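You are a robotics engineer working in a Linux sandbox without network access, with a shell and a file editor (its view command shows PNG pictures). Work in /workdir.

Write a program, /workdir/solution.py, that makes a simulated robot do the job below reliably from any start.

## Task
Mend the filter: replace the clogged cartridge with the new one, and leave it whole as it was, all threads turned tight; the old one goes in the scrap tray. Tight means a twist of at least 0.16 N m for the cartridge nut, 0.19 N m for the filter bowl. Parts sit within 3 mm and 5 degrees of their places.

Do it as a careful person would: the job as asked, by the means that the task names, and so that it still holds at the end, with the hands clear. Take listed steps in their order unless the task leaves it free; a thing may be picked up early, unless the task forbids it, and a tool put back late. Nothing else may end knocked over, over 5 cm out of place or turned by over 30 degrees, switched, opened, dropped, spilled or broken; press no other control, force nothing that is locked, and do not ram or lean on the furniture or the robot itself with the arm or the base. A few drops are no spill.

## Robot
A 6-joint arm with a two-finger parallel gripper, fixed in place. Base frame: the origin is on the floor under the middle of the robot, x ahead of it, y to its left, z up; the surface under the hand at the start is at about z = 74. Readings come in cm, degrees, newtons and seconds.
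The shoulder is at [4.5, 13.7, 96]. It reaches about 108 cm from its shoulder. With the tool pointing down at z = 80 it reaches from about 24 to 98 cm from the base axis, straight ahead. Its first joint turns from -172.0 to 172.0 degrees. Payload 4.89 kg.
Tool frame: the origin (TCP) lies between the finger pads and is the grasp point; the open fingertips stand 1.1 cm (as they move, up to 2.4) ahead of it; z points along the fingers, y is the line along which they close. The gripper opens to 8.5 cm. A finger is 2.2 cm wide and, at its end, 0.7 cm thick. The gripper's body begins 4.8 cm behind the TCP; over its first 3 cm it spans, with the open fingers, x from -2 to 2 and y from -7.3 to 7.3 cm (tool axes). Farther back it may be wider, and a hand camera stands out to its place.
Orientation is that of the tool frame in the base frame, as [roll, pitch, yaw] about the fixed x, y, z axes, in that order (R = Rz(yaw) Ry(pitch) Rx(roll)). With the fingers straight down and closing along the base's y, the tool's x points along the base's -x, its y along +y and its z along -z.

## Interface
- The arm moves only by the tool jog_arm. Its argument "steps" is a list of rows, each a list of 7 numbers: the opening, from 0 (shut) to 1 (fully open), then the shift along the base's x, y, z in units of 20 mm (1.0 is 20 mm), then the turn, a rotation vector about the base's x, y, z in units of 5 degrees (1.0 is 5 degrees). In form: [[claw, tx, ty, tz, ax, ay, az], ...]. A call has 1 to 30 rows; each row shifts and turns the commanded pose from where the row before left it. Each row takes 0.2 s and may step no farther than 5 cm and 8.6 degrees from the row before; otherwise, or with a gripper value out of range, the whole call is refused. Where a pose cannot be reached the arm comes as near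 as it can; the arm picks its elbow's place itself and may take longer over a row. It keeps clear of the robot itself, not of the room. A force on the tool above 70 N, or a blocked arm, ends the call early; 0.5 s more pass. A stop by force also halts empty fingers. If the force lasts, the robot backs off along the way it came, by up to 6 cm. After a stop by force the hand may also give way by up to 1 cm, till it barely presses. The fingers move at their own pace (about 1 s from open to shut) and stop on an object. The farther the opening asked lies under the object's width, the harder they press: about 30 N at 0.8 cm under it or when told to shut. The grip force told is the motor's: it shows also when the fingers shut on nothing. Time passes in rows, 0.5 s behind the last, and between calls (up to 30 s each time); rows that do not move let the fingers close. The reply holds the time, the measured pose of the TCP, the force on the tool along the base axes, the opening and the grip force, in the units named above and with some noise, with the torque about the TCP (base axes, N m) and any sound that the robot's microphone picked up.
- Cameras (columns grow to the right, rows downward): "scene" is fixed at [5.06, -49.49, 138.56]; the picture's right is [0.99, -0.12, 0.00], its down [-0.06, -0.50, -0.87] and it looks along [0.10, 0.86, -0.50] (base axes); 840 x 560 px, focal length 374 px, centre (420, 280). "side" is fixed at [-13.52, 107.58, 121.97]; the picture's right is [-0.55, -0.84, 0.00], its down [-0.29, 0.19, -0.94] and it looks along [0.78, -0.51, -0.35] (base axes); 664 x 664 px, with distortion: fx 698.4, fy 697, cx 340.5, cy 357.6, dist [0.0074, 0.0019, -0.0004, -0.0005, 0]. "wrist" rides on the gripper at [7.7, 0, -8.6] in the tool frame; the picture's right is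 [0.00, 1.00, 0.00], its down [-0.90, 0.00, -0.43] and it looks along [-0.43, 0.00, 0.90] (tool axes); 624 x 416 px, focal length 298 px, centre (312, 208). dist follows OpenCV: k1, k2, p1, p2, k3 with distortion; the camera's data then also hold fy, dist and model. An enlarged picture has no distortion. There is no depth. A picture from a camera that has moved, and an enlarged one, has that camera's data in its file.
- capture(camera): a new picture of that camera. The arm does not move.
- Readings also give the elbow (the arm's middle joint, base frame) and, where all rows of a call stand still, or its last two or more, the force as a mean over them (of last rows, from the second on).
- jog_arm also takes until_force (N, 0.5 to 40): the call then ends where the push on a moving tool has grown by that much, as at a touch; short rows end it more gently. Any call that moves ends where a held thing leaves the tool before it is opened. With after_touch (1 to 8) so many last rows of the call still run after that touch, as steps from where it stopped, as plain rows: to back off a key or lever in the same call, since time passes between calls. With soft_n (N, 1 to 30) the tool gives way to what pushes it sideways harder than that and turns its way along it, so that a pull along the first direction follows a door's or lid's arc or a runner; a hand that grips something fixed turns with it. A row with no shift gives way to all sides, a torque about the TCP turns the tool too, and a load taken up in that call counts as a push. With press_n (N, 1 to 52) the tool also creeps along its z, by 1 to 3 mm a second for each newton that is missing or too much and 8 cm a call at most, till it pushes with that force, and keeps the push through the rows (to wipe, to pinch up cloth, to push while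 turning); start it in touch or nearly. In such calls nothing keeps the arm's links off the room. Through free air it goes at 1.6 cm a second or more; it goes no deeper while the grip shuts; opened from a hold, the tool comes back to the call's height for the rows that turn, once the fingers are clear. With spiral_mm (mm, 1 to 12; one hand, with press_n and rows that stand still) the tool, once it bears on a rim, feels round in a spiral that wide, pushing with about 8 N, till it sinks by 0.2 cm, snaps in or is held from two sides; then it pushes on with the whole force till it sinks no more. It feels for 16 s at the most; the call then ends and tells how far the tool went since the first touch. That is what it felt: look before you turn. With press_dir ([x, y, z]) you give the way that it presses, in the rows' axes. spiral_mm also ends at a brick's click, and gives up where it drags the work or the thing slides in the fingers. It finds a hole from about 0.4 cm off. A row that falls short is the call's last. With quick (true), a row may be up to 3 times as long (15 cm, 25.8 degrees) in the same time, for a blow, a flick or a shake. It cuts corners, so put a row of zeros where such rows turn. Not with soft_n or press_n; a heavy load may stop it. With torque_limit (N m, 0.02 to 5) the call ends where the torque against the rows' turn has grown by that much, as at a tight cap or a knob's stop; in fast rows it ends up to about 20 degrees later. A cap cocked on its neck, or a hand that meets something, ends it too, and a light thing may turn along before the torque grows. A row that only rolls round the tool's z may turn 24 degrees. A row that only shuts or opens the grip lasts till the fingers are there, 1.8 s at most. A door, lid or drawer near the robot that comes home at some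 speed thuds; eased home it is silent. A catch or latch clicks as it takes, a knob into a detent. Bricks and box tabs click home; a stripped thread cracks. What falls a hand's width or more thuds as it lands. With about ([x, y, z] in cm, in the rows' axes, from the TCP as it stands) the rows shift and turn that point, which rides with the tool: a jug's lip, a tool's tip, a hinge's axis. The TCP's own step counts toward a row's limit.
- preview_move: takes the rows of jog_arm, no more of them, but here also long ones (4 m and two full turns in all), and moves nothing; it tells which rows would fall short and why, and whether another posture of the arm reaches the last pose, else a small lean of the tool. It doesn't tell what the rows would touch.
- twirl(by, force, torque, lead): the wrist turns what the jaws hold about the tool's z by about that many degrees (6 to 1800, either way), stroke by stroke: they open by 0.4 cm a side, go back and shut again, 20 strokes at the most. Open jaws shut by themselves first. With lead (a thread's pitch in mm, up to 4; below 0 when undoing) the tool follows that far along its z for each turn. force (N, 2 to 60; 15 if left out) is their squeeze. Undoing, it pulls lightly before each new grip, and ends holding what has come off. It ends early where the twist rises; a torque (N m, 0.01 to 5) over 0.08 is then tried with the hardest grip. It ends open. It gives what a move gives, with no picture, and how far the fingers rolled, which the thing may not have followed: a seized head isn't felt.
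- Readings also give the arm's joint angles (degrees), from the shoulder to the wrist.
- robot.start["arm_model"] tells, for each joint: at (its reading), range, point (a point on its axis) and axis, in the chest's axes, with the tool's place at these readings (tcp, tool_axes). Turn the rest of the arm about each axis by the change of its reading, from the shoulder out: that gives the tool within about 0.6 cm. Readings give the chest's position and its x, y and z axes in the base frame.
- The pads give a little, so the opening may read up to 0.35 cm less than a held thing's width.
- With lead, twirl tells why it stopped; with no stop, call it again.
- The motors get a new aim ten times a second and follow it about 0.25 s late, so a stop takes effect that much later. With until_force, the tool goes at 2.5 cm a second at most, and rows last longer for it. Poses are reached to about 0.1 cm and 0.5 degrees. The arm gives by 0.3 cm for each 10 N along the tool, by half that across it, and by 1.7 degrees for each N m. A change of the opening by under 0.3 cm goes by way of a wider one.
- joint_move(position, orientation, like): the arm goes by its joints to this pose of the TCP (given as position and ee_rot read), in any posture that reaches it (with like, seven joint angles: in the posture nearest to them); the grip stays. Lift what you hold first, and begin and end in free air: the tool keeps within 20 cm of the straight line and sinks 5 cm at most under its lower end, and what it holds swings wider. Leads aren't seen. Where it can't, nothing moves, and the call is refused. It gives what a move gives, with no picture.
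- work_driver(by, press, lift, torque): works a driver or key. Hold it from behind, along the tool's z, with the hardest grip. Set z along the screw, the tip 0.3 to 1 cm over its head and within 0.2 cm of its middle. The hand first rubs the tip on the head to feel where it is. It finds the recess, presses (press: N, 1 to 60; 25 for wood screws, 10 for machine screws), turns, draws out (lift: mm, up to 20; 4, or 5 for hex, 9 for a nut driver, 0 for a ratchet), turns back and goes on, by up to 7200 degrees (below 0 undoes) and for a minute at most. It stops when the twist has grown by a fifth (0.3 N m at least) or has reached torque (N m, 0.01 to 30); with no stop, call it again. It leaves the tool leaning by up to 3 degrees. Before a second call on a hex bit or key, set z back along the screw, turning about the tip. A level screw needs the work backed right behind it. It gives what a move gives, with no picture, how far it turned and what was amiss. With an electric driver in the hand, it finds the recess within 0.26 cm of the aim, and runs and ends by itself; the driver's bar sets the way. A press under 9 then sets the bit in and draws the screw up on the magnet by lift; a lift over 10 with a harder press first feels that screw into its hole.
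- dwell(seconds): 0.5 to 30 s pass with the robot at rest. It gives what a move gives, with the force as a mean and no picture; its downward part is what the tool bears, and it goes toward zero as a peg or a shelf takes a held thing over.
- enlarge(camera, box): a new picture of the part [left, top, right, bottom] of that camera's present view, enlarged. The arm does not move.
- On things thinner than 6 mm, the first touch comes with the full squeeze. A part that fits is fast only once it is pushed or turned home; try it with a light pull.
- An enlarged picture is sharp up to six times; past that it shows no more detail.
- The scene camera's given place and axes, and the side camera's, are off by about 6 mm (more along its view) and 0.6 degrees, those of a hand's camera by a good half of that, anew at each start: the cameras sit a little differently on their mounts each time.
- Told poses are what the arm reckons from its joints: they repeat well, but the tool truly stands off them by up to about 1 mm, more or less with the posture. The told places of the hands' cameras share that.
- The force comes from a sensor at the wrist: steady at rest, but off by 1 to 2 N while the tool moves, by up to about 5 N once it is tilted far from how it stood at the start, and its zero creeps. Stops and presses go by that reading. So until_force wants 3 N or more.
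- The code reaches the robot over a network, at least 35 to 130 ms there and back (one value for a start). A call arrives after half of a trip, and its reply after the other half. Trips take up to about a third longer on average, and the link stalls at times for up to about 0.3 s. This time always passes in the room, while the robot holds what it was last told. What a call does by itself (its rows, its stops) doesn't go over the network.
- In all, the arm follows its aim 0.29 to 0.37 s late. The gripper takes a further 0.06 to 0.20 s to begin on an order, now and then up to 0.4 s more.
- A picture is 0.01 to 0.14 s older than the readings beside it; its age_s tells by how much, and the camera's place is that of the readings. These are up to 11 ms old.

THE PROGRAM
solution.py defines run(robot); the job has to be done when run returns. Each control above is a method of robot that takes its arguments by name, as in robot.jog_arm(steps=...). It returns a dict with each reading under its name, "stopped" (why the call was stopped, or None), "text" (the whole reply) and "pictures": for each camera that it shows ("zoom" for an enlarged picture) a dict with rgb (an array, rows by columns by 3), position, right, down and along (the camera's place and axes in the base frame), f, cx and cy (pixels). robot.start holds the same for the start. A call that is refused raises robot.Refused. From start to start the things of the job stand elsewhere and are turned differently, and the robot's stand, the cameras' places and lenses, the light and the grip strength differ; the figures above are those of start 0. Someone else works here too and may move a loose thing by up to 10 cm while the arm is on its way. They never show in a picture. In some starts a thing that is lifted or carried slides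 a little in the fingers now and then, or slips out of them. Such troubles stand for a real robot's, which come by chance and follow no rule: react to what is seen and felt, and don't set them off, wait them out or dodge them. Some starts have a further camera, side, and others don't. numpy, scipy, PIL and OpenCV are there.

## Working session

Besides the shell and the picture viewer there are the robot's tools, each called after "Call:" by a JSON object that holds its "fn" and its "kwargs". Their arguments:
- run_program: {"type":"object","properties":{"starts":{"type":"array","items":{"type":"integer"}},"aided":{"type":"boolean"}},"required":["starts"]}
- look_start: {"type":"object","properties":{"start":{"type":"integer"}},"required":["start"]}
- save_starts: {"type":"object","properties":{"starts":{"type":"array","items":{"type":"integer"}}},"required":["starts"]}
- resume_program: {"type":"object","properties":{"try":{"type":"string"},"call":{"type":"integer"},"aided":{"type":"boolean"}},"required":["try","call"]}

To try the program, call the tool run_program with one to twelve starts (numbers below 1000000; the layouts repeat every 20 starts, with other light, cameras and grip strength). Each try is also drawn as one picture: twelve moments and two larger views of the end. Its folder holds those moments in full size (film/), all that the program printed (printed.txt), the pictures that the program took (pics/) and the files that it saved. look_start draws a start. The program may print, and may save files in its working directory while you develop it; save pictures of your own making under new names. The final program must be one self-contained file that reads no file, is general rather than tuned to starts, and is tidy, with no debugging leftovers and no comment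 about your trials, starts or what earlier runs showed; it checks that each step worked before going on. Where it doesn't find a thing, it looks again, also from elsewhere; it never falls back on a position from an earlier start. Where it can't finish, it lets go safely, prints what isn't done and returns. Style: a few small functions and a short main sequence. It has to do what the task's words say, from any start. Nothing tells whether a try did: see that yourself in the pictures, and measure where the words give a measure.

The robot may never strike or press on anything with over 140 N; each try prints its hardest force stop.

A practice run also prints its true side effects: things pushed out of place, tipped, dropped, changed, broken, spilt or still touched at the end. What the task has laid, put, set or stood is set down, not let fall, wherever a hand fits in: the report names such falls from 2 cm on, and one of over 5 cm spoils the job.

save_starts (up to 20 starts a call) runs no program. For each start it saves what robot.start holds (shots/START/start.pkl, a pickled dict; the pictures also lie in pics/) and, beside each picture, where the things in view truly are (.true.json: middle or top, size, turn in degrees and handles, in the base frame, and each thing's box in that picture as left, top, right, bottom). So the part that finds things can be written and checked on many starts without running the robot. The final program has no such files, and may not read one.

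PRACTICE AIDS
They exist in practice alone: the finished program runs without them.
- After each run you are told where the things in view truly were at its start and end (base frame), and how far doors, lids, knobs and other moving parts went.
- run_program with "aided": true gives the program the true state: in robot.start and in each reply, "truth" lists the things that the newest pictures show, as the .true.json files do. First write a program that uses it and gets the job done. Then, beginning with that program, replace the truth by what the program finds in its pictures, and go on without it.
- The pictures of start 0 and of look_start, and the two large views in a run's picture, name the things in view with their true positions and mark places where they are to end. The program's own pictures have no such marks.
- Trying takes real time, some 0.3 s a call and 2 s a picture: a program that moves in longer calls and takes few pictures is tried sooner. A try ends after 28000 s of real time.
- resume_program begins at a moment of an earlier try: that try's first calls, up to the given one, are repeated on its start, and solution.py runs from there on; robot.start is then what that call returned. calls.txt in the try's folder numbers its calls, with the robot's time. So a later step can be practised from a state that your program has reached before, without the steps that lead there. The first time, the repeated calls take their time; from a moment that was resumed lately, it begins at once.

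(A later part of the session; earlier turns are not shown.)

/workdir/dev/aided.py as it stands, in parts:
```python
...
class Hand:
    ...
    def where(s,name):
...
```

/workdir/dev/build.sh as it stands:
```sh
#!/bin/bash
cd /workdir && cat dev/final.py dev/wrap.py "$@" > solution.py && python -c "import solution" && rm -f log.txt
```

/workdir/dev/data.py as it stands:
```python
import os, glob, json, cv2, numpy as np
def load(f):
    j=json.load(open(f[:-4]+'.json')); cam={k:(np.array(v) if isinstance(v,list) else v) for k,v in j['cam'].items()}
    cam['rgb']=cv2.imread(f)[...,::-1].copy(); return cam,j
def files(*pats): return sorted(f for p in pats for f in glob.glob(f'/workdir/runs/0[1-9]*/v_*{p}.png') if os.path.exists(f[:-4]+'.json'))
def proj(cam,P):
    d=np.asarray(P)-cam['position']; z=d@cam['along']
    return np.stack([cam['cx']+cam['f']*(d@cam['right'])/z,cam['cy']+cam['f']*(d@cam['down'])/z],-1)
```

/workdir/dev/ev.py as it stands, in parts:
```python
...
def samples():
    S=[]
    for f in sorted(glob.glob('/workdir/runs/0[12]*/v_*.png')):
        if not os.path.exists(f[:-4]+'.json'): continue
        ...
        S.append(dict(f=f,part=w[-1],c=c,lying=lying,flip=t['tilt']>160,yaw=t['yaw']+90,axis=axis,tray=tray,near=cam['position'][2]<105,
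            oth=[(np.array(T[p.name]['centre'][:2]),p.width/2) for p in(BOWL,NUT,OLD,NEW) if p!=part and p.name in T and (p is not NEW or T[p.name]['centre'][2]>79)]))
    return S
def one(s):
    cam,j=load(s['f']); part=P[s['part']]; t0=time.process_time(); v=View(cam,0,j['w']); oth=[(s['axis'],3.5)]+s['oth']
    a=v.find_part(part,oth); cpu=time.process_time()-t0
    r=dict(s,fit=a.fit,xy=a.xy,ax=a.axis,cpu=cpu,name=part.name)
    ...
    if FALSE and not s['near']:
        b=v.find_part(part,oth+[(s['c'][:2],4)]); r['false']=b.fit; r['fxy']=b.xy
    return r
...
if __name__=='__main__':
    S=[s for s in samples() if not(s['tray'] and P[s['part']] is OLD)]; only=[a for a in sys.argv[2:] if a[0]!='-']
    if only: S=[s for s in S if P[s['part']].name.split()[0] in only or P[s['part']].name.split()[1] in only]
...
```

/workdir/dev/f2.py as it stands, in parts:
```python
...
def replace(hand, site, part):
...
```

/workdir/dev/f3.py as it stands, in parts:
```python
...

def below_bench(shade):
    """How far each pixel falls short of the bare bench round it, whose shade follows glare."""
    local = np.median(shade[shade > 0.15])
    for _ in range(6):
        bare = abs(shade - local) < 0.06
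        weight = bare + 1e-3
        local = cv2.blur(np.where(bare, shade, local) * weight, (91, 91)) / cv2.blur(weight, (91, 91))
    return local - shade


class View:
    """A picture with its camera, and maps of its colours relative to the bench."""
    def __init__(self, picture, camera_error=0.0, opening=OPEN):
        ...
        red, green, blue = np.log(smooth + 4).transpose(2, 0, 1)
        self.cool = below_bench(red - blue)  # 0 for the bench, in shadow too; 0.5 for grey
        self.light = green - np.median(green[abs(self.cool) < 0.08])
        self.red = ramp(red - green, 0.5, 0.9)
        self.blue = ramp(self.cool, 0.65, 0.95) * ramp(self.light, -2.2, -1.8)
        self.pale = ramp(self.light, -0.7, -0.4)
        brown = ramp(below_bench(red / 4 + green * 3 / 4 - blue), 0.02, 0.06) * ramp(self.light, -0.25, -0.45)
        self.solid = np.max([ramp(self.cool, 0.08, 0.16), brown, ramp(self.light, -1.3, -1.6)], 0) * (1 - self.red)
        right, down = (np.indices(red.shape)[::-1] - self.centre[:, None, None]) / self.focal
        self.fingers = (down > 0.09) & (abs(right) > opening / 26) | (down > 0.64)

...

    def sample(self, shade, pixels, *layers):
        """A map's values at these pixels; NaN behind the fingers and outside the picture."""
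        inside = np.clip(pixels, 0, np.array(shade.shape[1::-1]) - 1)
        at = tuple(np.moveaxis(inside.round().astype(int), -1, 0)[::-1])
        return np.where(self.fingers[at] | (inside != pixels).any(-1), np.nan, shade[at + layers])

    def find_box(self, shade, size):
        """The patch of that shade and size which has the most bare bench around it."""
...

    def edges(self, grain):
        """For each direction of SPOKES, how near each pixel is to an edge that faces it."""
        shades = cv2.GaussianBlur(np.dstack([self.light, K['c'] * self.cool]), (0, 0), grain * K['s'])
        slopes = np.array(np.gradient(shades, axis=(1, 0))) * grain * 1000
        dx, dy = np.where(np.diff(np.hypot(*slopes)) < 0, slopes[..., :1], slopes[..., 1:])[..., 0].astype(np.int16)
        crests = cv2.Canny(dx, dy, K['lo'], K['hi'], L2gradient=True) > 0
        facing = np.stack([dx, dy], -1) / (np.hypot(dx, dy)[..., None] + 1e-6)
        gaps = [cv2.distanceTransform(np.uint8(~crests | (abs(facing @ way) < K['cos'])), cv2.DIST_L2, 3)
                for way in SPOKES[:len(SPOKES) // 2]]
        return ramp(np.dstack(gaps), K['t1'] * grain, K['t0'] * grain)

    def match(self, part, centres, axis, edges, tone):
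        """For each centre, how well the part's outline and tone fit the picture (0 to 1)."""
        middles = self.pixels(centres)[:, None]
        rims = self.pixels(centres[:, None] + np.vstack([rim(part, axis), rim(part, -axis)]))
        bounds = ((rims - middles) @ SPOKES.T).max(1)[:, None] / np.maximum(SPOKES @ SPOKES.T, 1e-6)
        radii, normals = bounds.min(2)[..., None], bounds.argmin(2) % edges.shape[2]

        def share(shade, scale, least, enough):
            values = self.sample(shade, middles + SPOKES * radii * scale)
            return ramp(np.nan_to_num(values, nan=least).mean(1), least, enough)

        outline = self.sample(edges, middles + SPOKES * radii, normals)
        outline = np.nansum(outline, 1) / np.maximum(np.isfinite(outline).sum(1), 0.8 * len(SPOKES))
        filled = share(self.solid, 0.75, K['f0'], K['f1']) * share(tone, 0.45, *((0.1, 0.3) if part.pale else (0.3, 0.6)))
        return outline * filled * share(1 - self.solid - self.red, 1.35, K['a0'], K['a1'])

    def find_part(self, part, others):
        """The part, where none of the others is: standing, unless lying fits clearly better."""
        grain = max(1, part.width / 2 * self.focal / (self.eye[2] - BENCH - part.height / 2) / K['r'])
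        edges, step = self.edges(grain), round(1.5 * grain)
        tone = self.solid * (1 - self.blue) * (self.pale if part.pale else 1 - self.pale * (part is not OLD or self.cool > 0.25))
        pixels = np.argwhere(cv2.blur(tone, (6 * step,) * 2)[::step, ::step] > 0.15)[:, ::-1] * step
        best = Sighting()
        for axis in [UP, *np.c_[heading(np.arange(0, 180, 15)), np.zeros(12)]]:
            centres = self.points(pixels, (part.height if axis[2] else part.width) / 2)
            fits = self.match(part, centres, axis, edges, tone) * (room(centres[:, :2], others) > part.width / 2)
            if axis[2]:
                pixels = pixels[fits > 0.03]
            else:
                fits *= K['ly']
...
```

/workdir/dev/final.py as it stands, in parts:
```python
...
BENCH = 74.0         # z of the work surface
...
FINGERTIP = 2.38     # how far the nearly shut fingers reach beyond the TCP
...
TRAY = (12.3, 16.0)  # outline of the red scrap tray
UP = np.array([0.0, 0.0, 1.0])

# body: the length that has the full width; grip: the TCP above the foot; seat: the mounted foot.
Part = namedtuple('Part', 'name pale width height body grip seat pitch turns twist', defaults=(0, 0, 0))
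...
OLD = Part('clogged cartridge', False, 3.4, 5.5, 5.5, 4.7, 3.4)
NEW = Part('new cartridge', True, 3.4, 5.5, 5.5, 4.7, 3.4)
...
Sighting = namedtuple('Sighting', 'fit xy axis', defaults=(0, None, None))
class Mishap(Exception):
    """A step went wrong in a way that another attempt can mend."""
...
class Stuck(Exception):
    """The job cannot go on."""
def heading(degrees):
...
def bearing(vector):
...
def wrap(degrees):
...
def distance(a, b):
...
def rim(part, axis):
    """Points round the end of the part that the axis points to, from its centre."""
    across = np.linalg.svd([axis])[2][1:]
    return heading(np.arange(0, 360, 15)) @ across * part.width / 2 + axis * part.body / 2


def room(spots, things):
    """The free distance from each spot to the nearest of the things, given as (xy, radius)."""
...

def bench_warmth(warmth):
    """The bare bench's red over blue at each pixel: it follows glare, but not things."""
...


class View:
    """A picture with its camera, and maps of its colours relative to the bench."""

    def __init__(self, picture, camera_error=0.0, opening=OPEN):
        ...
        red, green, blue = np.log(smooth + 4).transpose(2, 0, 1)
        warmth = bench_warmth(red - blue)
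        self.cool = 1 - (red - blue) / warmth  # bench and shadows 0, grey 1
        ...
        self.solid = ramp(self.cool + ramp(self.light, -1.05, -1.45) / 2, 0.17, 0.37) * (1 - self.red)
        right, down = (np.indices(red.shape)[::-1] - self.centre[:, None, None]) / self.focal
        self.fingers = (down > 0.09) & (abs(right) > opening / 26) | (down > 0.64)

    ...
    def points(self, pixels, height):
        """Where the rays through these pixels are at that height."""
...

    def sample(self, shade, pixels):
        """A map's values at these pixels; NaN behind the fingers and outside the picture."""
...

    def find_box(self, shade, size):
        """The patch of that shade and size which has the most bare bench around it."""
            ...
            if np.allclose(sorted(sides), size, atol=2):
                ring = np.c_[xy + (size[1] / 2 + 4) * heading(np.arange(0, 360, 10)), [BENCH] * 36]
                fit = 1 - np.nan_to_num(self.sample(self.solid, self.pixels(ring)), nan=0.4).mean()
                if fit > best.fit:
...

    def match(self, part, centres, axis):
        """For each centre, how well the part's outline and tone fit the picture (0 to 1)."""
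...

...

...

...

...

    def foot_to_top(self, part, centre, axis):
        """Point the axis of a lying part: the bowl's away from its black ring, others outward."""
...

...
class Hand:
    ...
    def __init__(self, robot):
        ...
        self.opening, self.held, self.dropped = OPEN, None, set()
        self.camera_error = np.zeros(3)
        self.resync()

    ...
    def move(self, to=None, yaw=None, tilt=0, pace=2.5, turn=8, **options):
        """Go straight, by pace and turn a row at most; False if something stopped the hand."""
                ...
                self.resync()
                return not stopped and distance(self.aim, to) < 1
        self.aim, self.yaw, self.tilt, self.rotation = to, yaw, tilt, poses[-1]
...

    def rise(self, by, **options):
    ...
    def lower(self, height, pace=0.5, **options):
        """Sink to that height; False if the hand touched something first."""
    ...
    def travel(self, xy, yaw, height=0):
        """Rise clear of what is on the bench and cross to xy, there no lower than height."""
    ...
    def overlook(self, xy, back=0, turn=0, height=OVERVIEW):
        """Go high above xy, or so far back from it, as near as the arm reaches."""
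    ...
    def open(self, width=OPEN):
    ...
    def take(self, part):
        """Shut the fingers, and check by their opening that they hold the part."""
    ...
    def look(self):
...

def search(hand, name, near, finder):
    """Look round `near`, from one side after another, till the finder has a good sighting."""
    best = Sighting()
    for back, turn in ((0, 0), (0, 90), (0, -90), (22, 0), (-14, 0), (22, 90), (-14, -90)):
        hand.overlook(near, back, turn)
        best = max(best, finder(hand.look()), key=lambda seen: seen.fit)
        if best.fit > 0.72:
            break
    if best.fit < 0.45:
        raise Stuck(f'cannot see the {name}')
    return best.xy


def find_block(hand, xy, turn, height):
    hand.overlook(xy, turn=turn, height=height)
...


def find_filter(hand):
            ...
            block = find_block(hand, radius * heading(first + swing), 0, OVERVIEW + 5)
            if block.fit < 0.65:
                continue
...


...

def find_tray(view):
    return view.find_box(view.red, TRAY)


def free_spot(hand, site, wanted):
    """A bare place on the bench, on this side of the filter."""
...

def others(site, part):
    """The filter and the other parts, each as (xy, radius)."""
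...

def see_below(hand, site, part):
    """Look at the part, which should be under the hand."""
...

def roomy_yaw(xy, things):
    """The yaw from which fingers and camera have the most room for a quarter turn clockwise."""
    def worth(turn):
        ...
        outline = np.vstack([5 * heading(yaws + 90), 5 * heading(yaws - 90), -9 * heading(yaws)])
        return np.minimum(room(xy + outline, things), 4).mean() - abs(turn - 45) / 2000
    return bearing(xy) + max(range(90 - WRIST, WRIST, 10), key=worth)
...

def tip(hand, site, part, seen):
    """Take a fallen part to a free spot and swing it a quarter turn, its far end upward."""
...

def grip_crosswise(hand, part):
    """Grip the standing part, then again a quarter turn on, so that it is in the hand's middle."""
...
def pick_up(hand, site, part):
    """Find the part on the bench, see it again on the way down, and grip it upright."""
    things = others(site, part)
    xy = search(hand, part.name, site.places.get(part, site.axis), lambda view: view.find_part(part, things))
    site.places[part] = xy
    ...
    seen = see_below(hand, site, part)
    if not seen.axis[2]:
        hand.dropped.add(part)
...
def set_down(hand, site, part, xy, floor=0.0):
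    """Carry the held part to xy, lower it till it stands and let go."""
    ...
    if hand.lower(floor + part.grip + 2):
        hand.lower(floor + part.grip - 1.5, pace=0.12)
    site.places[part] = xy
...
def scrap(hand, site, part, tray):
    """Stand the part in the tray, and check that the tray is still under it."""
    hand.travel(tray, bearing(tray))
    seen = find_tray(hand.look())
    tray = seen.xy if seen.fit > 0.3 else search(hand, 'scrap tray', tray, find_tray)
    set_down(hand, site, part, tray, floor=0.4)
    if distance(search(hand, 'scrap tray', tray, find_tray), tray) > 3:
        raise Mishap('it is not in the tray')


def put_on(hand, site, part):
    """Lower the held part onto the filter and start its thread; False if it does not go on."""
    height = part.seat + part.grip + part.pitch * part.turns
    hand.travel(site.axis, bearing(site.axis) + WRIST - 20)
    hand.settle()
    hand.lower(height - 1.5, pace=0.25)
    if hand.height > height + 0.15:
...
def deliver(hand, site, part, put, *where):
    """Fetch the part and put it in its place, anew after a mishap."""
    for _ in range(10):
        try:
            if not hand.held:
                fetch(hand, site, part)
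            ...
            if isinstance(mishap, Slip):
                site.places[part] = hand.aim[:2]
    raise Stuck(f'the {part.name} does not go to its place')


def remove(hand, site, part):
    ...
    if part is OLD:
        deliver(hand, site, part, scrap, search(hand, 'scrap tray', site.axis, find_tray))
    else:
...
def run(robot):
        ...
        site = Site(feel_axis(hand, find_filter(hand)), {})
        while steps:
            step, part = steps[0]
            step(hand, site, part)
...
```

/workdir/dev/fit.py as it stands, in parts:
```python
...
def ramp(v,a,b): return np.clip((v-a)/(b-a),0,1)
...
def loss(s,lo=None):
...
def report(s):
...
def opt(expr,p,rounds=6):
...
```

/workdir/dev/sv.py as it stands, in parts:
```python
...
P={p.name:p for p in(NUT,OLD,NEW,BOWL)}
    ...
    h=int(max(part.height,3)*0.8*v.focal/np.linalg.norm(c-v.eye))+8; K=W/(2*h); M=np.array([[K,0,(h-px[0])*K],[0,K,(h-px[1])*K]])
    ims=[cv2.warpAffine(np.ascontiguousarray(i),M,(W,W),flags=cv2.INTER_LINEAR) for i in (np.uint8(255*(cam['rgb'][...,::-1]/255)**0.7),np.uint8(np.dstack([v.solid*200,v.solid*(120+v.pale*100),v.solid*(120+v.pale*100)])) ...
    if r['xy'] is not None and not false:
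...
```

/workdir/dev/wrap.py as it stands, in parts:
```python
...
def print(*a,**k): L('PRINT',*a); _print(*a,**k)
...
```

```bash
cd /workdir/dev && cat > o2.py <<'E'
from fit import *
opt("E2a*ramp(I75,i0,i1)*ramp(A125,a0,a1)*ramp(T45,t0+t2*(nut+old),t1+t3*(nut+old))*(ly+(1-ly)*up)",dict(i0=0,i1=1,a0=-1,a1=1,t0=.1,t1=.3,t2=.2,t3=.3,ly=.95))
opt("(E2a*w+B2*(1-w))*ramp(I75,i0,i1)*ramp(A125,a0,a1)*ramp(T45,t0+t2*(nut+old),t1+t3*(nut+old))*(ly+(1-ly)*up)*(1-h*up*(1-bowl)*ramp(hole,.3,.05))",dict(w=.7,i0=0,i1=.8,a0=-1,a1=1,t0=.1,t1=.3,t2=.2,t3=.3,ly=.95,h=0))
opt("(E5a*w+(1-w))*ramp(I75,i0,i1)*ramp(I88,j0,1)*ramp(A125,a0,a1)*ramp(A112,b0,1)*ramp(T45,t0+t2*(nut+old),t1+t3*(nut+old))*(ly+(1-ly)*up)",dict(w=1,i0=0,i1=1,j0=-3,b0=-3,a0=-1,a1=1,t0=.1,t1=.3,t2=.2,t3=.3,ly=.95))
E
time python o2.py
```

```text
E2a*ramp(I75,i0,i1)*ramp(A125,a0,a1)*ramp(T45,t0+t2*(nut+old),t1+t3*(nut+old))*(ly+(1-ly)*up) {'i0': -0.15, 'i1': 1, 'a0': -0.25, 'a1': 1, 't0': 0.25, 't1': 0.45, 't2': 0.2, 't3': 0.45, 'ly': 0.9}
loss 0.125
cartridge nut     up     near n 76 pose 0 fit [0.42 0.63 0.83] margin [0.12 0.28] | far n 59 lost 0 fit [0.32 0.51 0.71] false [0.24 0.36 0.42]
cartridge nut     lying  near n  6 pose 0 fit [0.48 0.48 0.55] margin [0.07 0.13] | far n  8 lost 0 fit [0.4  0.41 0.46] false [0.17 0.24 0.31]
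clogged cartridge up     near n  3 pose 0 fit [0.14 0.18 0.36] margin [0.04 0.1 ] | far n  4 lost 0 fit [0.24 0.27 0.33] false [0.1  0.14 0.15]
clogged cartridge lying  near n 15 pose 0 fit [0.41 0.46 0.64] margin [0.04 0.15] | far n 20 lost 0 fit [0.28 0.39 0.47] false [0.19 0.28 0.55]
filter bowl       up     near n103 pose 0 fit [0.59 0.77 0.88] margin [0.28 0.37] | far n 32 lost 0 fit [0.47 0.56 0.81] false [0.32 0.38 0.46]
filter bowl       lying  near n 42 pose 0 fit [0.34 0.58 0.7 ] margin [0.2 0.3] | far n 56 lost 1 fit [0.31 0.48 0.65] false [0.29 0.38 0.44]
new cartridge     up     near n105 pose 0 fit [0.45 0.79 0.95] margin [0.34 0.5 ] | far n 54 lost 2 fit [0.   0.47 0.73] false [0.26 0.33 0.49]
new cartridge     lying  near n 27 pose 0 fit [0.51 0.54 0.78] margin [0.1  0.25] | far n 44 lost 1 fit [0.23 0.46 0.65] false [0.26 0.35 0.46]
(E2a*w+B2*(1-w))*ramp(I75,i0,i1)*ramp(A125,a0,a1)*ramp(T45,t0+t2*(nut+old),t1+t3*(nut+old))*(ly+(1-ly)*up)*(1-h*up*(1-bowl)*ramp(hole,.3,.05)) {'w': 0.85, 'i0': -0.3, 'i1': 0.95, 'a0': -0.7, 'a1': 1, 't0': 0.1, 't1': 0.45, 't2': 0.2, 't3': 0.45, 'ly': 0.9, 'h': 0.05}
loss 0.129
cartridge nut     up     near n 76 pose 0 fit [0.48 0.67 0.85] margin [0.12 0.26] | far n 59 lost 0 fit [0.36 0.56 0.75] false [0.29 0.41 0.45]
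cartridge nut     lying  near n  6 pose 0 fit [0.52 0.52 0.59] margin [0.07 0.12] | far n  8 lost 0 fit [0.44 0.45 0.51] false [0.22 0.29 0.36]
clogged cartridge up     near n  3 pose 0 fit [0.2  0.24 0.41] margin [0.04 0.1 ] | far n  4 lost 0 fit [0.31 0.33 0.41] false [0.15 0.21 0.23]
clogged cartridge lying  near n 15 pose 0 fit [0.46 0.5  0.69] margin [0.05 0.15] | far n 20 lost 0 fit [0.32 0.45 0.53] false [0.25 0.34 0.6 ]
filter bowl       up     near n103 pose 0 fit [0.63 0.8  0.89] margin [0.25 0.34] | far n 32 lost 0 fit [0.53 0.61 0.84] false [0.37 0.43 0.51]
filter bowl       lying  near n 42 pose 0 fit [0.39 0.61 0.73] margin [0.19 0.27] | far n 56 lost 1 fit [0.36 0.53 0.69] false [0.34 0.43 0.49]
new cartridge     up     near n105 pose 0 fit [0.53 0.82 0.96] margin [0.31 0.45] | far n 54 lost 2 fit [0.01 0.51 0.76] false [0.32 0.37 0.53]
new cartridge     lying  near n 27 pose 0 fit [0.54 0.58 0.79] margin [0.09 0.25] | far n 44 lost 1 fit [0.28 0.5  0.69] false [0.32 0.4  0.51]
(E5a*w+(1-w))*ramp(I75,i0,i1)*ramp(I88,j0,1)*ramp(A125,a0,a1)*ramp(A112,b0,1)*ramp(T45,t0+t2*(nut+old),t1+t3*(nut+old))*(ly+(1-ly)*up) {'w': 1.45, 'i0': -0.45, 'i1': 1, 'j0': -3, 'b0': -3, 'a0': -0.4, 'a1': 1, 't0': 0.25, 't1': 0.45, 't2': 0.2, 't3': 0.45, 'ly': 0.95}
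loss 0.106
cartridge nut     up     near n 76 pose 0 fit [0.47 0.55 0.76] margin [0.11 0.35] | far n 59 lost 0 fit [0.35 0.47 0.63] false [0.19 0.25 0.32]
cartridge nut     lying  near n  6 pose 0 fit [0.31 0.34 0.44] margin [0.06 0.1 ] | far n  8 lost 0 fit [0.31 0.34 0.4 ] false [0.14 0.21 0.23]
clogged cartridge up     near n  3 pose 0 fit [0.1  0.16 0.39] margin [0.03 0.1 ] | far n  4 lost 0 fit [0.26 0.26 0.32] false [0.04 0.06 0.06]
clogged cartridge lying  near n 15 pose 0 fit [0.38 0.44 0.61] margin [0.08 0.16] | far n 20 lost 0 fit [0.3  0.32 0.37] false [0.15 0.26 0.41]
filter bowl       up     near n103 pose 0 fit [0.55 0.79 0.92] margin [0.23 0.37] | far n 32 lost 0 fit [0.43 0.54 0.79] false [0.24 0.3  0.38]
filter bowl       lying  near n 42 pose 0 fit [0.39 0.57 0.71] margin [0.18 0.29] | far n 56 lost 1 fit [0.2  0.39 0.59] false [0.23 0.33 0.45]
new cartridge     up     near n105 pose 0 fit [0.41 0.73 0.92] margin [0.35 0.51] | far n 54 lost 2 fit [0.   0.38 0.58] false [0.16 0.25 0.41]
new cartridge     lying  near n 27 pose 0 fit [0.51 0.54 0.75] margin [0.13 0.31] | far n 44 lost 1 fit [0.13 0.39 0.55] false [0.16 0.24 0.35]
real	0m6.027s
user	0m5.855s
sys	0m0.263s
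```

```bash
cd /workdir && printf 'def run(robot):\n    robot.dwell(seconds=1)\n' > solution.py
```

```text
(no output)
```

Call:
{"fn": "resume_program", "kwargs": {"try": "020_start31", "call": 163}}

```text
start 31: the program ran to its end; ended at 319 s after 1 calls; force stops 0; side effects: none; picture: runs/023_start31/film.png
truly, at the start (base frame, cm): new cartridge middle [54.7, 49.1, 76.7], turned -136.0 degrees; cartridge nut middle [66.5, 52.3, 83.8], turned -45.0 degrees; filter bowl middle [66.5, 52.3, 81.8], turned -45.0 degrees; clogged cartridge middle [66.5, 52.3, 80.1], turned -45.0 degrees; scrap top [55.9, 72.8, 74.4], turned -42.0 degrees
truly, at the end (base frame, cm): new cartridge middle [54.7, 49.1, 76.7], turned -136.0 degrees; cartridge nut middle [45.6, 58.3, 74.9], turned -105.0 degrees; filter bowl middle [60.5, 38.9, 78.4], turned -3.0 degrees; clogged cartridge middle [60.0, 58.6, 75.7], turned -56.0 degrees; scrap top [55.9, 72.8, 74.4], turned -42.0 degrees; scrap tray middle [55.9, 72.8, 75.7], turned -42.0 degrees; leaflet middle [75.5, 93.8, 87.3], turned -47.0 degrees
```

```bash
cd /workdir/dev && cat > o3.py <<'E'
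from fit import *
G=dict(F,ramp=ramp,np=np)
for e in ["E2a*I75*A125*ramp(T45,0,.5)","E2a*I75*(.2+.8*A125)*ramp(T45,0.2,.5)","E2a*I75*(.2+.8*A125)*ramp(T45,0.2,.7)","E2a*I75*(.2+.8*A125)*T45","E2a*I75*A125*np.minimum(1,T45*(1+new+bowl))","E2a*I75*A125*ramp(T45,0,1-.5*(new+bowl))**2","E2a*I75*(.2+.8*A125)*ramp(T45,0,1-.5*(new+bowl))**2","E5a*I75*(.2+.8*A125)*ramp(T45,0,1-.5*(new+bowl))**2","E1a*I75*(.2+.8*A125)*ramp(T45,0,1-.5*(new+bowl))**2","E2a*I75*(.2+.8*A140)*ramp(T45,0,1-.5*(new+bowl))**2","E2a*I75*(.2+.8*A112)*ramp(T45,0,1-.5*(new+bowl))**2","E2a*I88*(.2+.8*A125)*ramp(T45,0,1-.5*(new+bowl))**2","E2a*I75*(.2+.8*A125)*ramp(T45,.2,.9-.4*(new+bowl))","E2a*I75*(.2+.8*A125)*ramp(T70,.2,.9-.4*(new+bowl))"]:
    print('%.3f %.3f'%(loss(eval(e+'*(.9+.1*up)',G)),loss(eval(e,G))),e)
report(eval("E2a*I75*(.2+.8*A125)*ramp(T45,.2,.9-.4*(new+bowl))*(.9+.1*up)",G))
E
python o3.py
```

```text
0.288 0.290 E2a*I75*A125*ramp(T45,0,.5)
0.251 0.260 E2a*I75*(.2+.8*A125)*ramp(T45,0.2,.5)
0.185 0.213 E2a*I75*(.2+.8*A125)*ramp(T45,0.2,.7)
0.237 0.278 E2a*I75*(.2+.8*A125)*T45
0.148 0.166 E2a*I75*A125*np.minimum(1,T45*(1+new+bowl))
0.135 0.158 E2a*I75*A125*ramp(T45,0,1-.5*(new+bowl))**2
0.138 0.163 E2a*I75*(.2+.8*A125)*ramp(T45,0,1-.5*(new+bowl))**2
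0.151 0.173 E5a*I75*(.2+.8*A125)*ramp(T45,0,1-.5*(new+bowl))**2
0.151 0.180 E1a*I75*(.2+.8*A125)*ramp(T45,0,1-.5*(new+bowl))**2
0.153 0.177 E2a*I75*(.2+.8*A140)*ramp(T45,0,1-.5*(new+bowl))**2
0.141 0.155 E2a*I75*(.2+.8*A112)*ramp(T45,0,1-.5*(new+bowl))**2
0.188 0.208 E2a*I88*(.2+.8*A125)*ramp(T45,0,1-.5*(new+bowl))**2
0.132 0.156 E2a*I75*(.2+.8*A125)*ramp(T45,.2,.9-.4*(new+bowl))
0.137 0.162 E2a*I75*(.2+.8*A125)*ramp(T70,.2,.9-.4*(new+bowl))
loss 0.132
cartridge nut     up     near n 76 pose 0 fit [0.42 0.63 0.83] margin [0.12 0.28] | far n 59 lost 0 fit [0.32 0.51 0.71] false [0.24 0.36 0.41]
cartridge nut     lying  near n  6 pose 0 fit [0.48 0.48 0.57] margin [0.08 0.13] | far n  8 lost 0 fit [0.4  0.41 0.46] false [0.18 0.25 0.31]
clogged cartridge up     near n  3 pose 0 fit [0.16 0.2  0.36] margin [0.03 0.1 ] | far n  4 lost 0 fit [0.23 0.26 0.33] false [0.14 0.21 0.23]
clogged cartridge lying  near n 15 pose 0 fit [0.4  0.44 0.64] margin [0.03 0.15] | far n 20 lost 0 fit [0.27 0.39 0.47] false [0.22 0.34 0.53]
filter bowl       up     near n103 pose 0 fit [0.56 0.77 0.88] margin [0.28 0.38] | far n 32 lost 0 fit [0.47 0.56 0.79] false [0.32 0.38 0.46]
filter bowl       lying  near n 42 pose 0 fit [0.34 0.57 0.7 ] margin [0.21 0.31] | far n 56 lost 1 fit [0.31 0.48 0.65] false [0.29 0.38 0.43]
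new cartridge     up     near n105 pose 0 fit [0.45 0.79 0.95] margin [0.33 0.5 ] | far n 54 lost 2 fit [0.   0.42 0.73] false [0.26 0.33 0.49]
new cartridge     lying  near n 27 pose 0 fit [0.51 0.54 0.78] margin [0.11 0.27] | far n 44 lost 1 fit [0.23 0.46 0.65] false [0.26 0.34 0.46]
```

```bash
cd /workdir/dev && cp final.py final_v1.py && python - <<'E'
s=open('final.py').read()
def between(a,b,new):
    global s
    i=s.index(a); j=s.index(b,i); s=s[:i]+new+s[j:]
def rep(a,b):
    global s
    assert s.count(a)==1,(s.count(a),a); s=s.replace(a,b)
rep("UP = np.array([0.0, 0.0, 1.0])\n","UP = np.array([0.0, 0.0, 1.0])\nROUND = np.arange(0, 360, 15)\n")
rep("heading(np.arange(0, 360, 15)) @ across","heading(ROUND) @ across")
between('def bench_warmth','class View','''def below_bench(shade):
    """How far each pixel falls short of the bare bench around it, whose shade follows glare."""
    local = np.median(shade[shade > 0.12])
    for _ in range(6):
        bare = abs(shade - local) < 0.06
        weight = bare + 1e-3
        local = cv2.blur(np.where(bare, shade, local) * weight, (91, 91)) / cv2.blur(weight, (91, 91))
    return local - shade


''')
between('        warmth = bench_warmth','        right, down =','''        self.cool = below_bench(red - blue)  # 0 for the bench, in shadow too; 0.5 for grey
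        self.light = green - np.median(green[abs(self.cool) < 0.08])
        self.red = ramp(red - green, 0.5, 0.9)
        self.blue = ramp(self.cool, 0.65, 0.95) * ramp(self.light, -2.2, -1.8)
        grey, black = ramp(self.cool, 0.08, 0.16), ramp(self.light, -1.3, -1.6)
        brown = ramp(below_bench((red + 3 * green) / 4 - blue), 0.02, 0.06) * ramp(self.light, -0.25, -0.45)
        self.solid = np.max([grey, black, brown], axis=0) * (1 - self.red)
''')
between('    def sample(','    def find_box','''    def sample(self, shade, pixels, *layers):
        """A map's values at these pixels; NaN behind the fingers and outside the picture."""
        inside = np.clip(pixels, 0, np.array(shade.shape[1::-1]) - 1)
        at = tuple(np.moveaxis(inside.round().astype(int), -1, 0)[::-1])
        return np.where(self.fingers[at] | (inside != pixels).any(-1), np.nan, shade[at + layers])

''')
rep("""                ring = np.c_[xy + (size[1] / 2 + 4) * heading(np.arange(0, 360, 10)), [BENCH] * 36]
""","""                ring = np.c_[xy + (size[1] / 2 + 4) * heading(ROUND), np.full(len(ROUND), BENCH)]
""")
between('    def match(','    def foot_to_top','''    def edges(self, grain):
        """For each direction of ROUND, how near each pixel lies to an edge that faces that way."""
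        def slopes(shade):
            down, right = np.gradient(cv2.GaussianBlur(shade, (0, 0), grain / 2))
            return (right + 1j * down) * grain * 1000

        light, cool = slopes(self.light), slopes(2 * self.cool)
        slope = np.where(abs(light) > abs(cool), light, cool)
        crests = cv2.Canny(np.int16(slope.real), np.int16(slope.imag), 35, 70, L2gradient=True) > 0
        facing = [crests & (abs(np.cos(np.angle(slope) - way)) > 0.92) for way in np.radians(ROUND)]
        gaps = [cv2.distanceTransform(np.uint8(~edge), cv2.DIST_L2, 3) for edge in facing]
        return ramp(np.dstack(gaps), 2.5 * grain, 0.7 * grain)

    def tone(self, part):
        """Where the picture has a colour that the part can have."""
        pale = ramp(self.light, -0.7, -0.4) * (part is not OLD or self.cool > 0.25)
        return self.solid * (1 - self.blue) * (pale if part.pale else 1 - pale)

    def match(self, part, centres, axis, edges, tone):
        """For each centre, the fit (0 to 1): edges on the outline, the part within, bench without."""
        spokes, middles = heading(ROUND), self.pixels(centres)[:, None]
        rims = self.pixels(centres[:, None] + np.vstack([rim(part, axis), rim(part, -axis)]))
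        bounds = ((rims - middles) @ spokes.T).max(1)[:, None] / np.maximum(spokes @ spokes.T, 1e-6)

        def share(shade, scale, *layers):
            values = self.sample(shade, middles + spokes * bounds.min(2)[..., None] * scale, *layers)
            return np.nansum(values, 1) / np.maximum(np.isfinite(values).sum(1), 0.8 * len(spokes))

        within = share(self.solid, 0.75) * ramp(share(tone, 0.45), 0.2, 0.5 if part.pale else 0.9)
        without = 0.2 + 0.8 * share(1 - self.solid - self.red * (part is not OLD), 1.25)
        return share(edges, 1, bounds.argmin(2)) * within * without

    def find_part(self, part, others, near, spread):
        """The part, standing or lying, within spread of `near` and where none of the others is."""
        grain = max(1, part.width * self.focal / (self.eye[2] - BENCH - part.height / 2) / 28)
        edges, tone, step = self.edges(grain), self.tone(part), round(1.5 * grain)
        pixels = np.argwhere(cv2.blur(tone, (6 * step, 6 * step))[::step, ::step] > 0.12)[:, ::-1] * step
        places = self.points(pixels, part.width / 2)[:, :2]
        pixels = pixels[(distance(places, near) < spread) & (room(places, others) > part.width / 2)]
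        best = Sighting()
        for axis in [UP, *(np.r_[way, 0] for way in heading(ROUND[ROUND < 180]))]:
            centres = self.points(pixels, (part.height if axis[2] else part.width) / 2)
            fits = self.match(part, centres, axis, edges, tone) * (1 if axis[2] else 0.9)
            if fits.max(initial=0) > best.fit:
                centre = centres[(fits > 0.92 * fits.max()) & (distance(centres, centres[fits.argmax()]) < 1)].mean(0)
                best = Sighting(fits.max(), centre[:2], self.foot_to_top(part, centre, axis))
        return best

''')
rep("""        self.camera_error = np.zeros(3)
""","""        self.camera_error, self.attempt = np.zeros(3), 0
""")
rep("return not stopped and distance(self.aim, to) < 1","return not stopped")
between('def search(','def find_block','''def search(hand, name, near, finder):
    """Look round `near`, from one side after another, till the finder has a good sighting."""
    best = Sighting()
    for back, turn in np.roll(VIEWPOINTS, -hand.attempt, axis=0):
        hand.overlook(near, back, turn)
        best = max(best, finder(hand.look()), key=lambda seen: seen.fit)
        if best.fit > 0.6:
            break
    if best.fit < 0.25:
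        raise Stuck(f'cannot see the {name}')
    return best.xy


''')
rep("ROUND = np.arange(0, 360, 15)\n","ROUND = np.arange(0, 360, 15)\nVIEWPOINTS = [(0, 0), (0, 90), (0, -90), (22, 0), (-14, 0), (22, 90), (-14, -90)]  # back, turn\n")
rep("if block.fit < 0.65:","if block.fit < 0.5:")
between('def find_tray(','def free_spot','''def find_tray(hand, near):
    return search(hand, 'scrap tray', near, lambda view: view.find_box(view.red, TRAY))


''')
between('def see_below(','def roomy_yaw','''def locate(hand, site, part):
    """Find the part on the bench, looking first where it was last."""
    near, things = site.places.get(part, site.axis), others(site, part)
    site.places[part] = search(hand, part.name, near, lambda view: view.find_part(part, things, near, 40))
    return site.places[part]


def see_below(hand, site, part):
    """Look at the part, which should be under the hand."""
    seen = hand.look().find_part(part, others(site, part), hand.aim[:2], 6)
    if seen.fit < 0.25 or distance(seen.xy, hand.aim[:2]) > 2.5:
        raise Mishap('it is not where it was')
    return seen


''')
rep("def roomy_yaw(xy, things):","def roomy_yaw(xy, things, liked):")
rep("abs(turn - 45) / 2000","abs(wrap(turn - liked)) / 2000")
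between('def tip(','def grip_crosswise','''def grip_fallen(hand, part, seen):
    """Grip a fallen part across its middle; tells how far that is below the TCP."""
    middle = (part.height if seen.axis[2] else part.width) / 2
    turn = 0 if seen.axis[2] else np.clip(wrap(bearing(seen.axis) - bearing(seen.xy)), -172, 172)
    hand.travel(seen.xy, bearing(seen.xy) + turn)
    hand.open(part.width + 2)
    hand.lower(max(FINGERTIP + 0.17, middle + 0.6))
    hand.take(part)
    return hand.height - middle


def tip(hand, site, part, seen):
    """Take a fallen part to a free spot and swing it a quarter turn, its far end upward."""
    spot = free_spot(hand, site, wanted=14)
    below = grip_fallen(hand, part, seen)
    height = hand.height
    hand.travel(spot, bearing(spot))
    site.places[part] = spot
    hand.lower(height)
    hand.open(part.width + 0.5)
    hand.move([*spot + heading(hand.yaw) * below * np.tan(np.radians(50)), BENCH + height + 0.5], tilt=-50, turn=5)
    hand.lower(height, tilt=-50)
    hand.take(part)
    hand.rise(part.height / 2 + 2, tilt=-50)
    hand.move(tilt=40, turn=5)
    hand.lower(FINGERTIP, pace=0.12, tilt=40)
    hand.open()
    hand.rise(10, tilt=40)


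''')
between('''    things = others(site, part)
    xy = search''','''    if not seen.axis[2]:''','''    xy = locate(hand, site, part)
    hand.travel(xy, roomy_yaw(xy, others(site, part), liked=45 + 70 * hand.attempt))
    seen = see_below(hand, site, part)
    if part is OLD and not seen.axis[2]:
        return grip_fallen(hand, part, seen)
''')
rep("hand.lower(floor + part.grip - 1.5, pace=0.12)","hand.lower(floor + FINGERTIP - 1, pace=0.12)")
between('''    hand.travel(tray, bearing(tray))
    seen''','def put_on','''    hand.travel(tray, bearing(tray))
    view = hand.look()
    seen = view.find_box(view.red, TRAY)
    tray = seen.xy if seen.fit > 0.3 else find_tray(hand, tray)
    set_down(hand, site, part, tray, floor=0.4)
    if distance(find_tray(hand, tray), tray) > 3:
        raise Mishap('it is not in the tray')


def fell_into_tray(hand, site, part):
    return distance(locate(hand, site, part), find_tray(hand, site.places[part])) < 6.9


''')
rep("""    for _ in range(10):
        try:
            if not hand.held:""","""    for attempt in range(10):
        hand.attempt = attempt
        try:
            if not hand.held:""")
rep("""                site.places[part] = hand.aim[:2]
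""","""                site.places[part] = hand.aim[:2]
                if put is scrap and fell_into_tray(hand, site, part):
                    return
""")
rep("search(hand, 'scrap tray', site.axis, find_tray))","find_tray(hand, site.axis))")
rep("""        while steps:
""","""        locate(hand, site, NEW)
        while steps:
""")
open('final.py','w').write(s)
s=open('ev.py').read()
s=s.replace("a=v.find_part(part,oth);","a=v.find_part(part,oth,s['c'][:2],6 if s['near'] else 40);").replace("oth+[(s['c'][:2],4)])","oth+[(s['c'][:2],4)],s['c'][:2],40)")
s=s.replace("S=[s for s in samples() if not(s['tray'] and P[s['part']] is OLD)];","S=samples();").replace("if p!=part and p.name in T and (p is not NEW or T[p.name]['centre'][2]>79)","if p!=part and p.name in T")
open('ev.py','w').write(s)
s=open('sv.py').read().replace("v.solid*(120+v.pale*100),v.solid*(120+v.pale*100)","v.solid*120+v.tone(part)*100,v.solid*120+v.tone(part)*100")
open('sv.py','w').write(s)
E
time python ev.py final -h
```

```text
359 cpu 1.02
cartridge nut     up         far   n  30 lost  0 pose  6 fit [0.34 0.51 0.71] err [0.42 0.71]
cartridge nut     up         near  n  37 lost  0 pose  0 fit [0.43 0.68 0.81] err [0.32 0.54]
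cartridge nut     lying      far   n   4 lost  0 pose  0 fit [0.4  0.4  0.43] err [0.24 0.28]
cartridge nut     lying      near  n   4 lost  0 pose  0 fit [0.48 0.48 0.5 ] err [0.23 0.32]
clogged cartridge up         far   n   2 lost  0 pose  0 fit [0.33 0.33 0.33] err [0.55 0.67]
clogged cartridge up         near  n   2 lost  0 pose  0 fit [0.16 0.18 0.26] err [0.4  0.45]
clogged cartridge up    tray far   n  12 lost  0 pose  0 fit [0.41 0.43 0.68] err [0.35 0.66]
clogged cartridge up    tray near  n  10 lost  0 pose  1 fit [0.09 0.09 0.55] err [0.27 0.47]
clogged cartridge lying      far   n  12 lost  0 pose  3 fit [0.39 0.39 0.46] err [0.62 0.94]
clogged cartridge lying      near  n   8 lost  0 pose  2 fit [0.41 0.49 0.62] err [0.47 0.67]
clogged cartridge lying tray far   n   4 lost  1 pose  0 fit [0.47 0.47 0.47] err [0.38 0.66]
clogged cartridge lying tray near  n   2 lost  0 pose  0 fit [0.68 0.69 0.74] err [0.36 0.4 ]
filter bowl       up         far   n  14 lost  0 pose  0 fit [0.39 0.53 0.8 ] err [0.38 0.87]
filter bowl       up         near  n  50 lost  0 pose  0 fit [0.63 0.75 0.87] err [0.29 0.52]
filter bowl       lying      far   n  28 lost  0 pose  1 fit [0.43 0.48 0.63] err [0.37 0.66]
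filter bowl       lying      near  n  24 lost  0 pose  0 fit [0.44 0.59 0.7 ] err [0.34 0.5 ]
new cartridge     up         far   n  27 lost  2 pose  0 fit [0.42 0.47 0.74] err [0.41 0.64]
new cartridge     up         near  n  54 lost  0 pose  0 fit [0.63 0.8  0.93] err [0.3  0.55]
new cartridge     lying      far   n  22 lost  1 pose  1 fit [0.33 0.49 0.68] err [0.35 0.66]
new cartridge     lying      near  n  13 lost  0 pose  0 fit [0.51 0.53 0.78] err [0.17 0.37]
real	3m10.030s
user	5m55.504s
sys	0m15.029s
```

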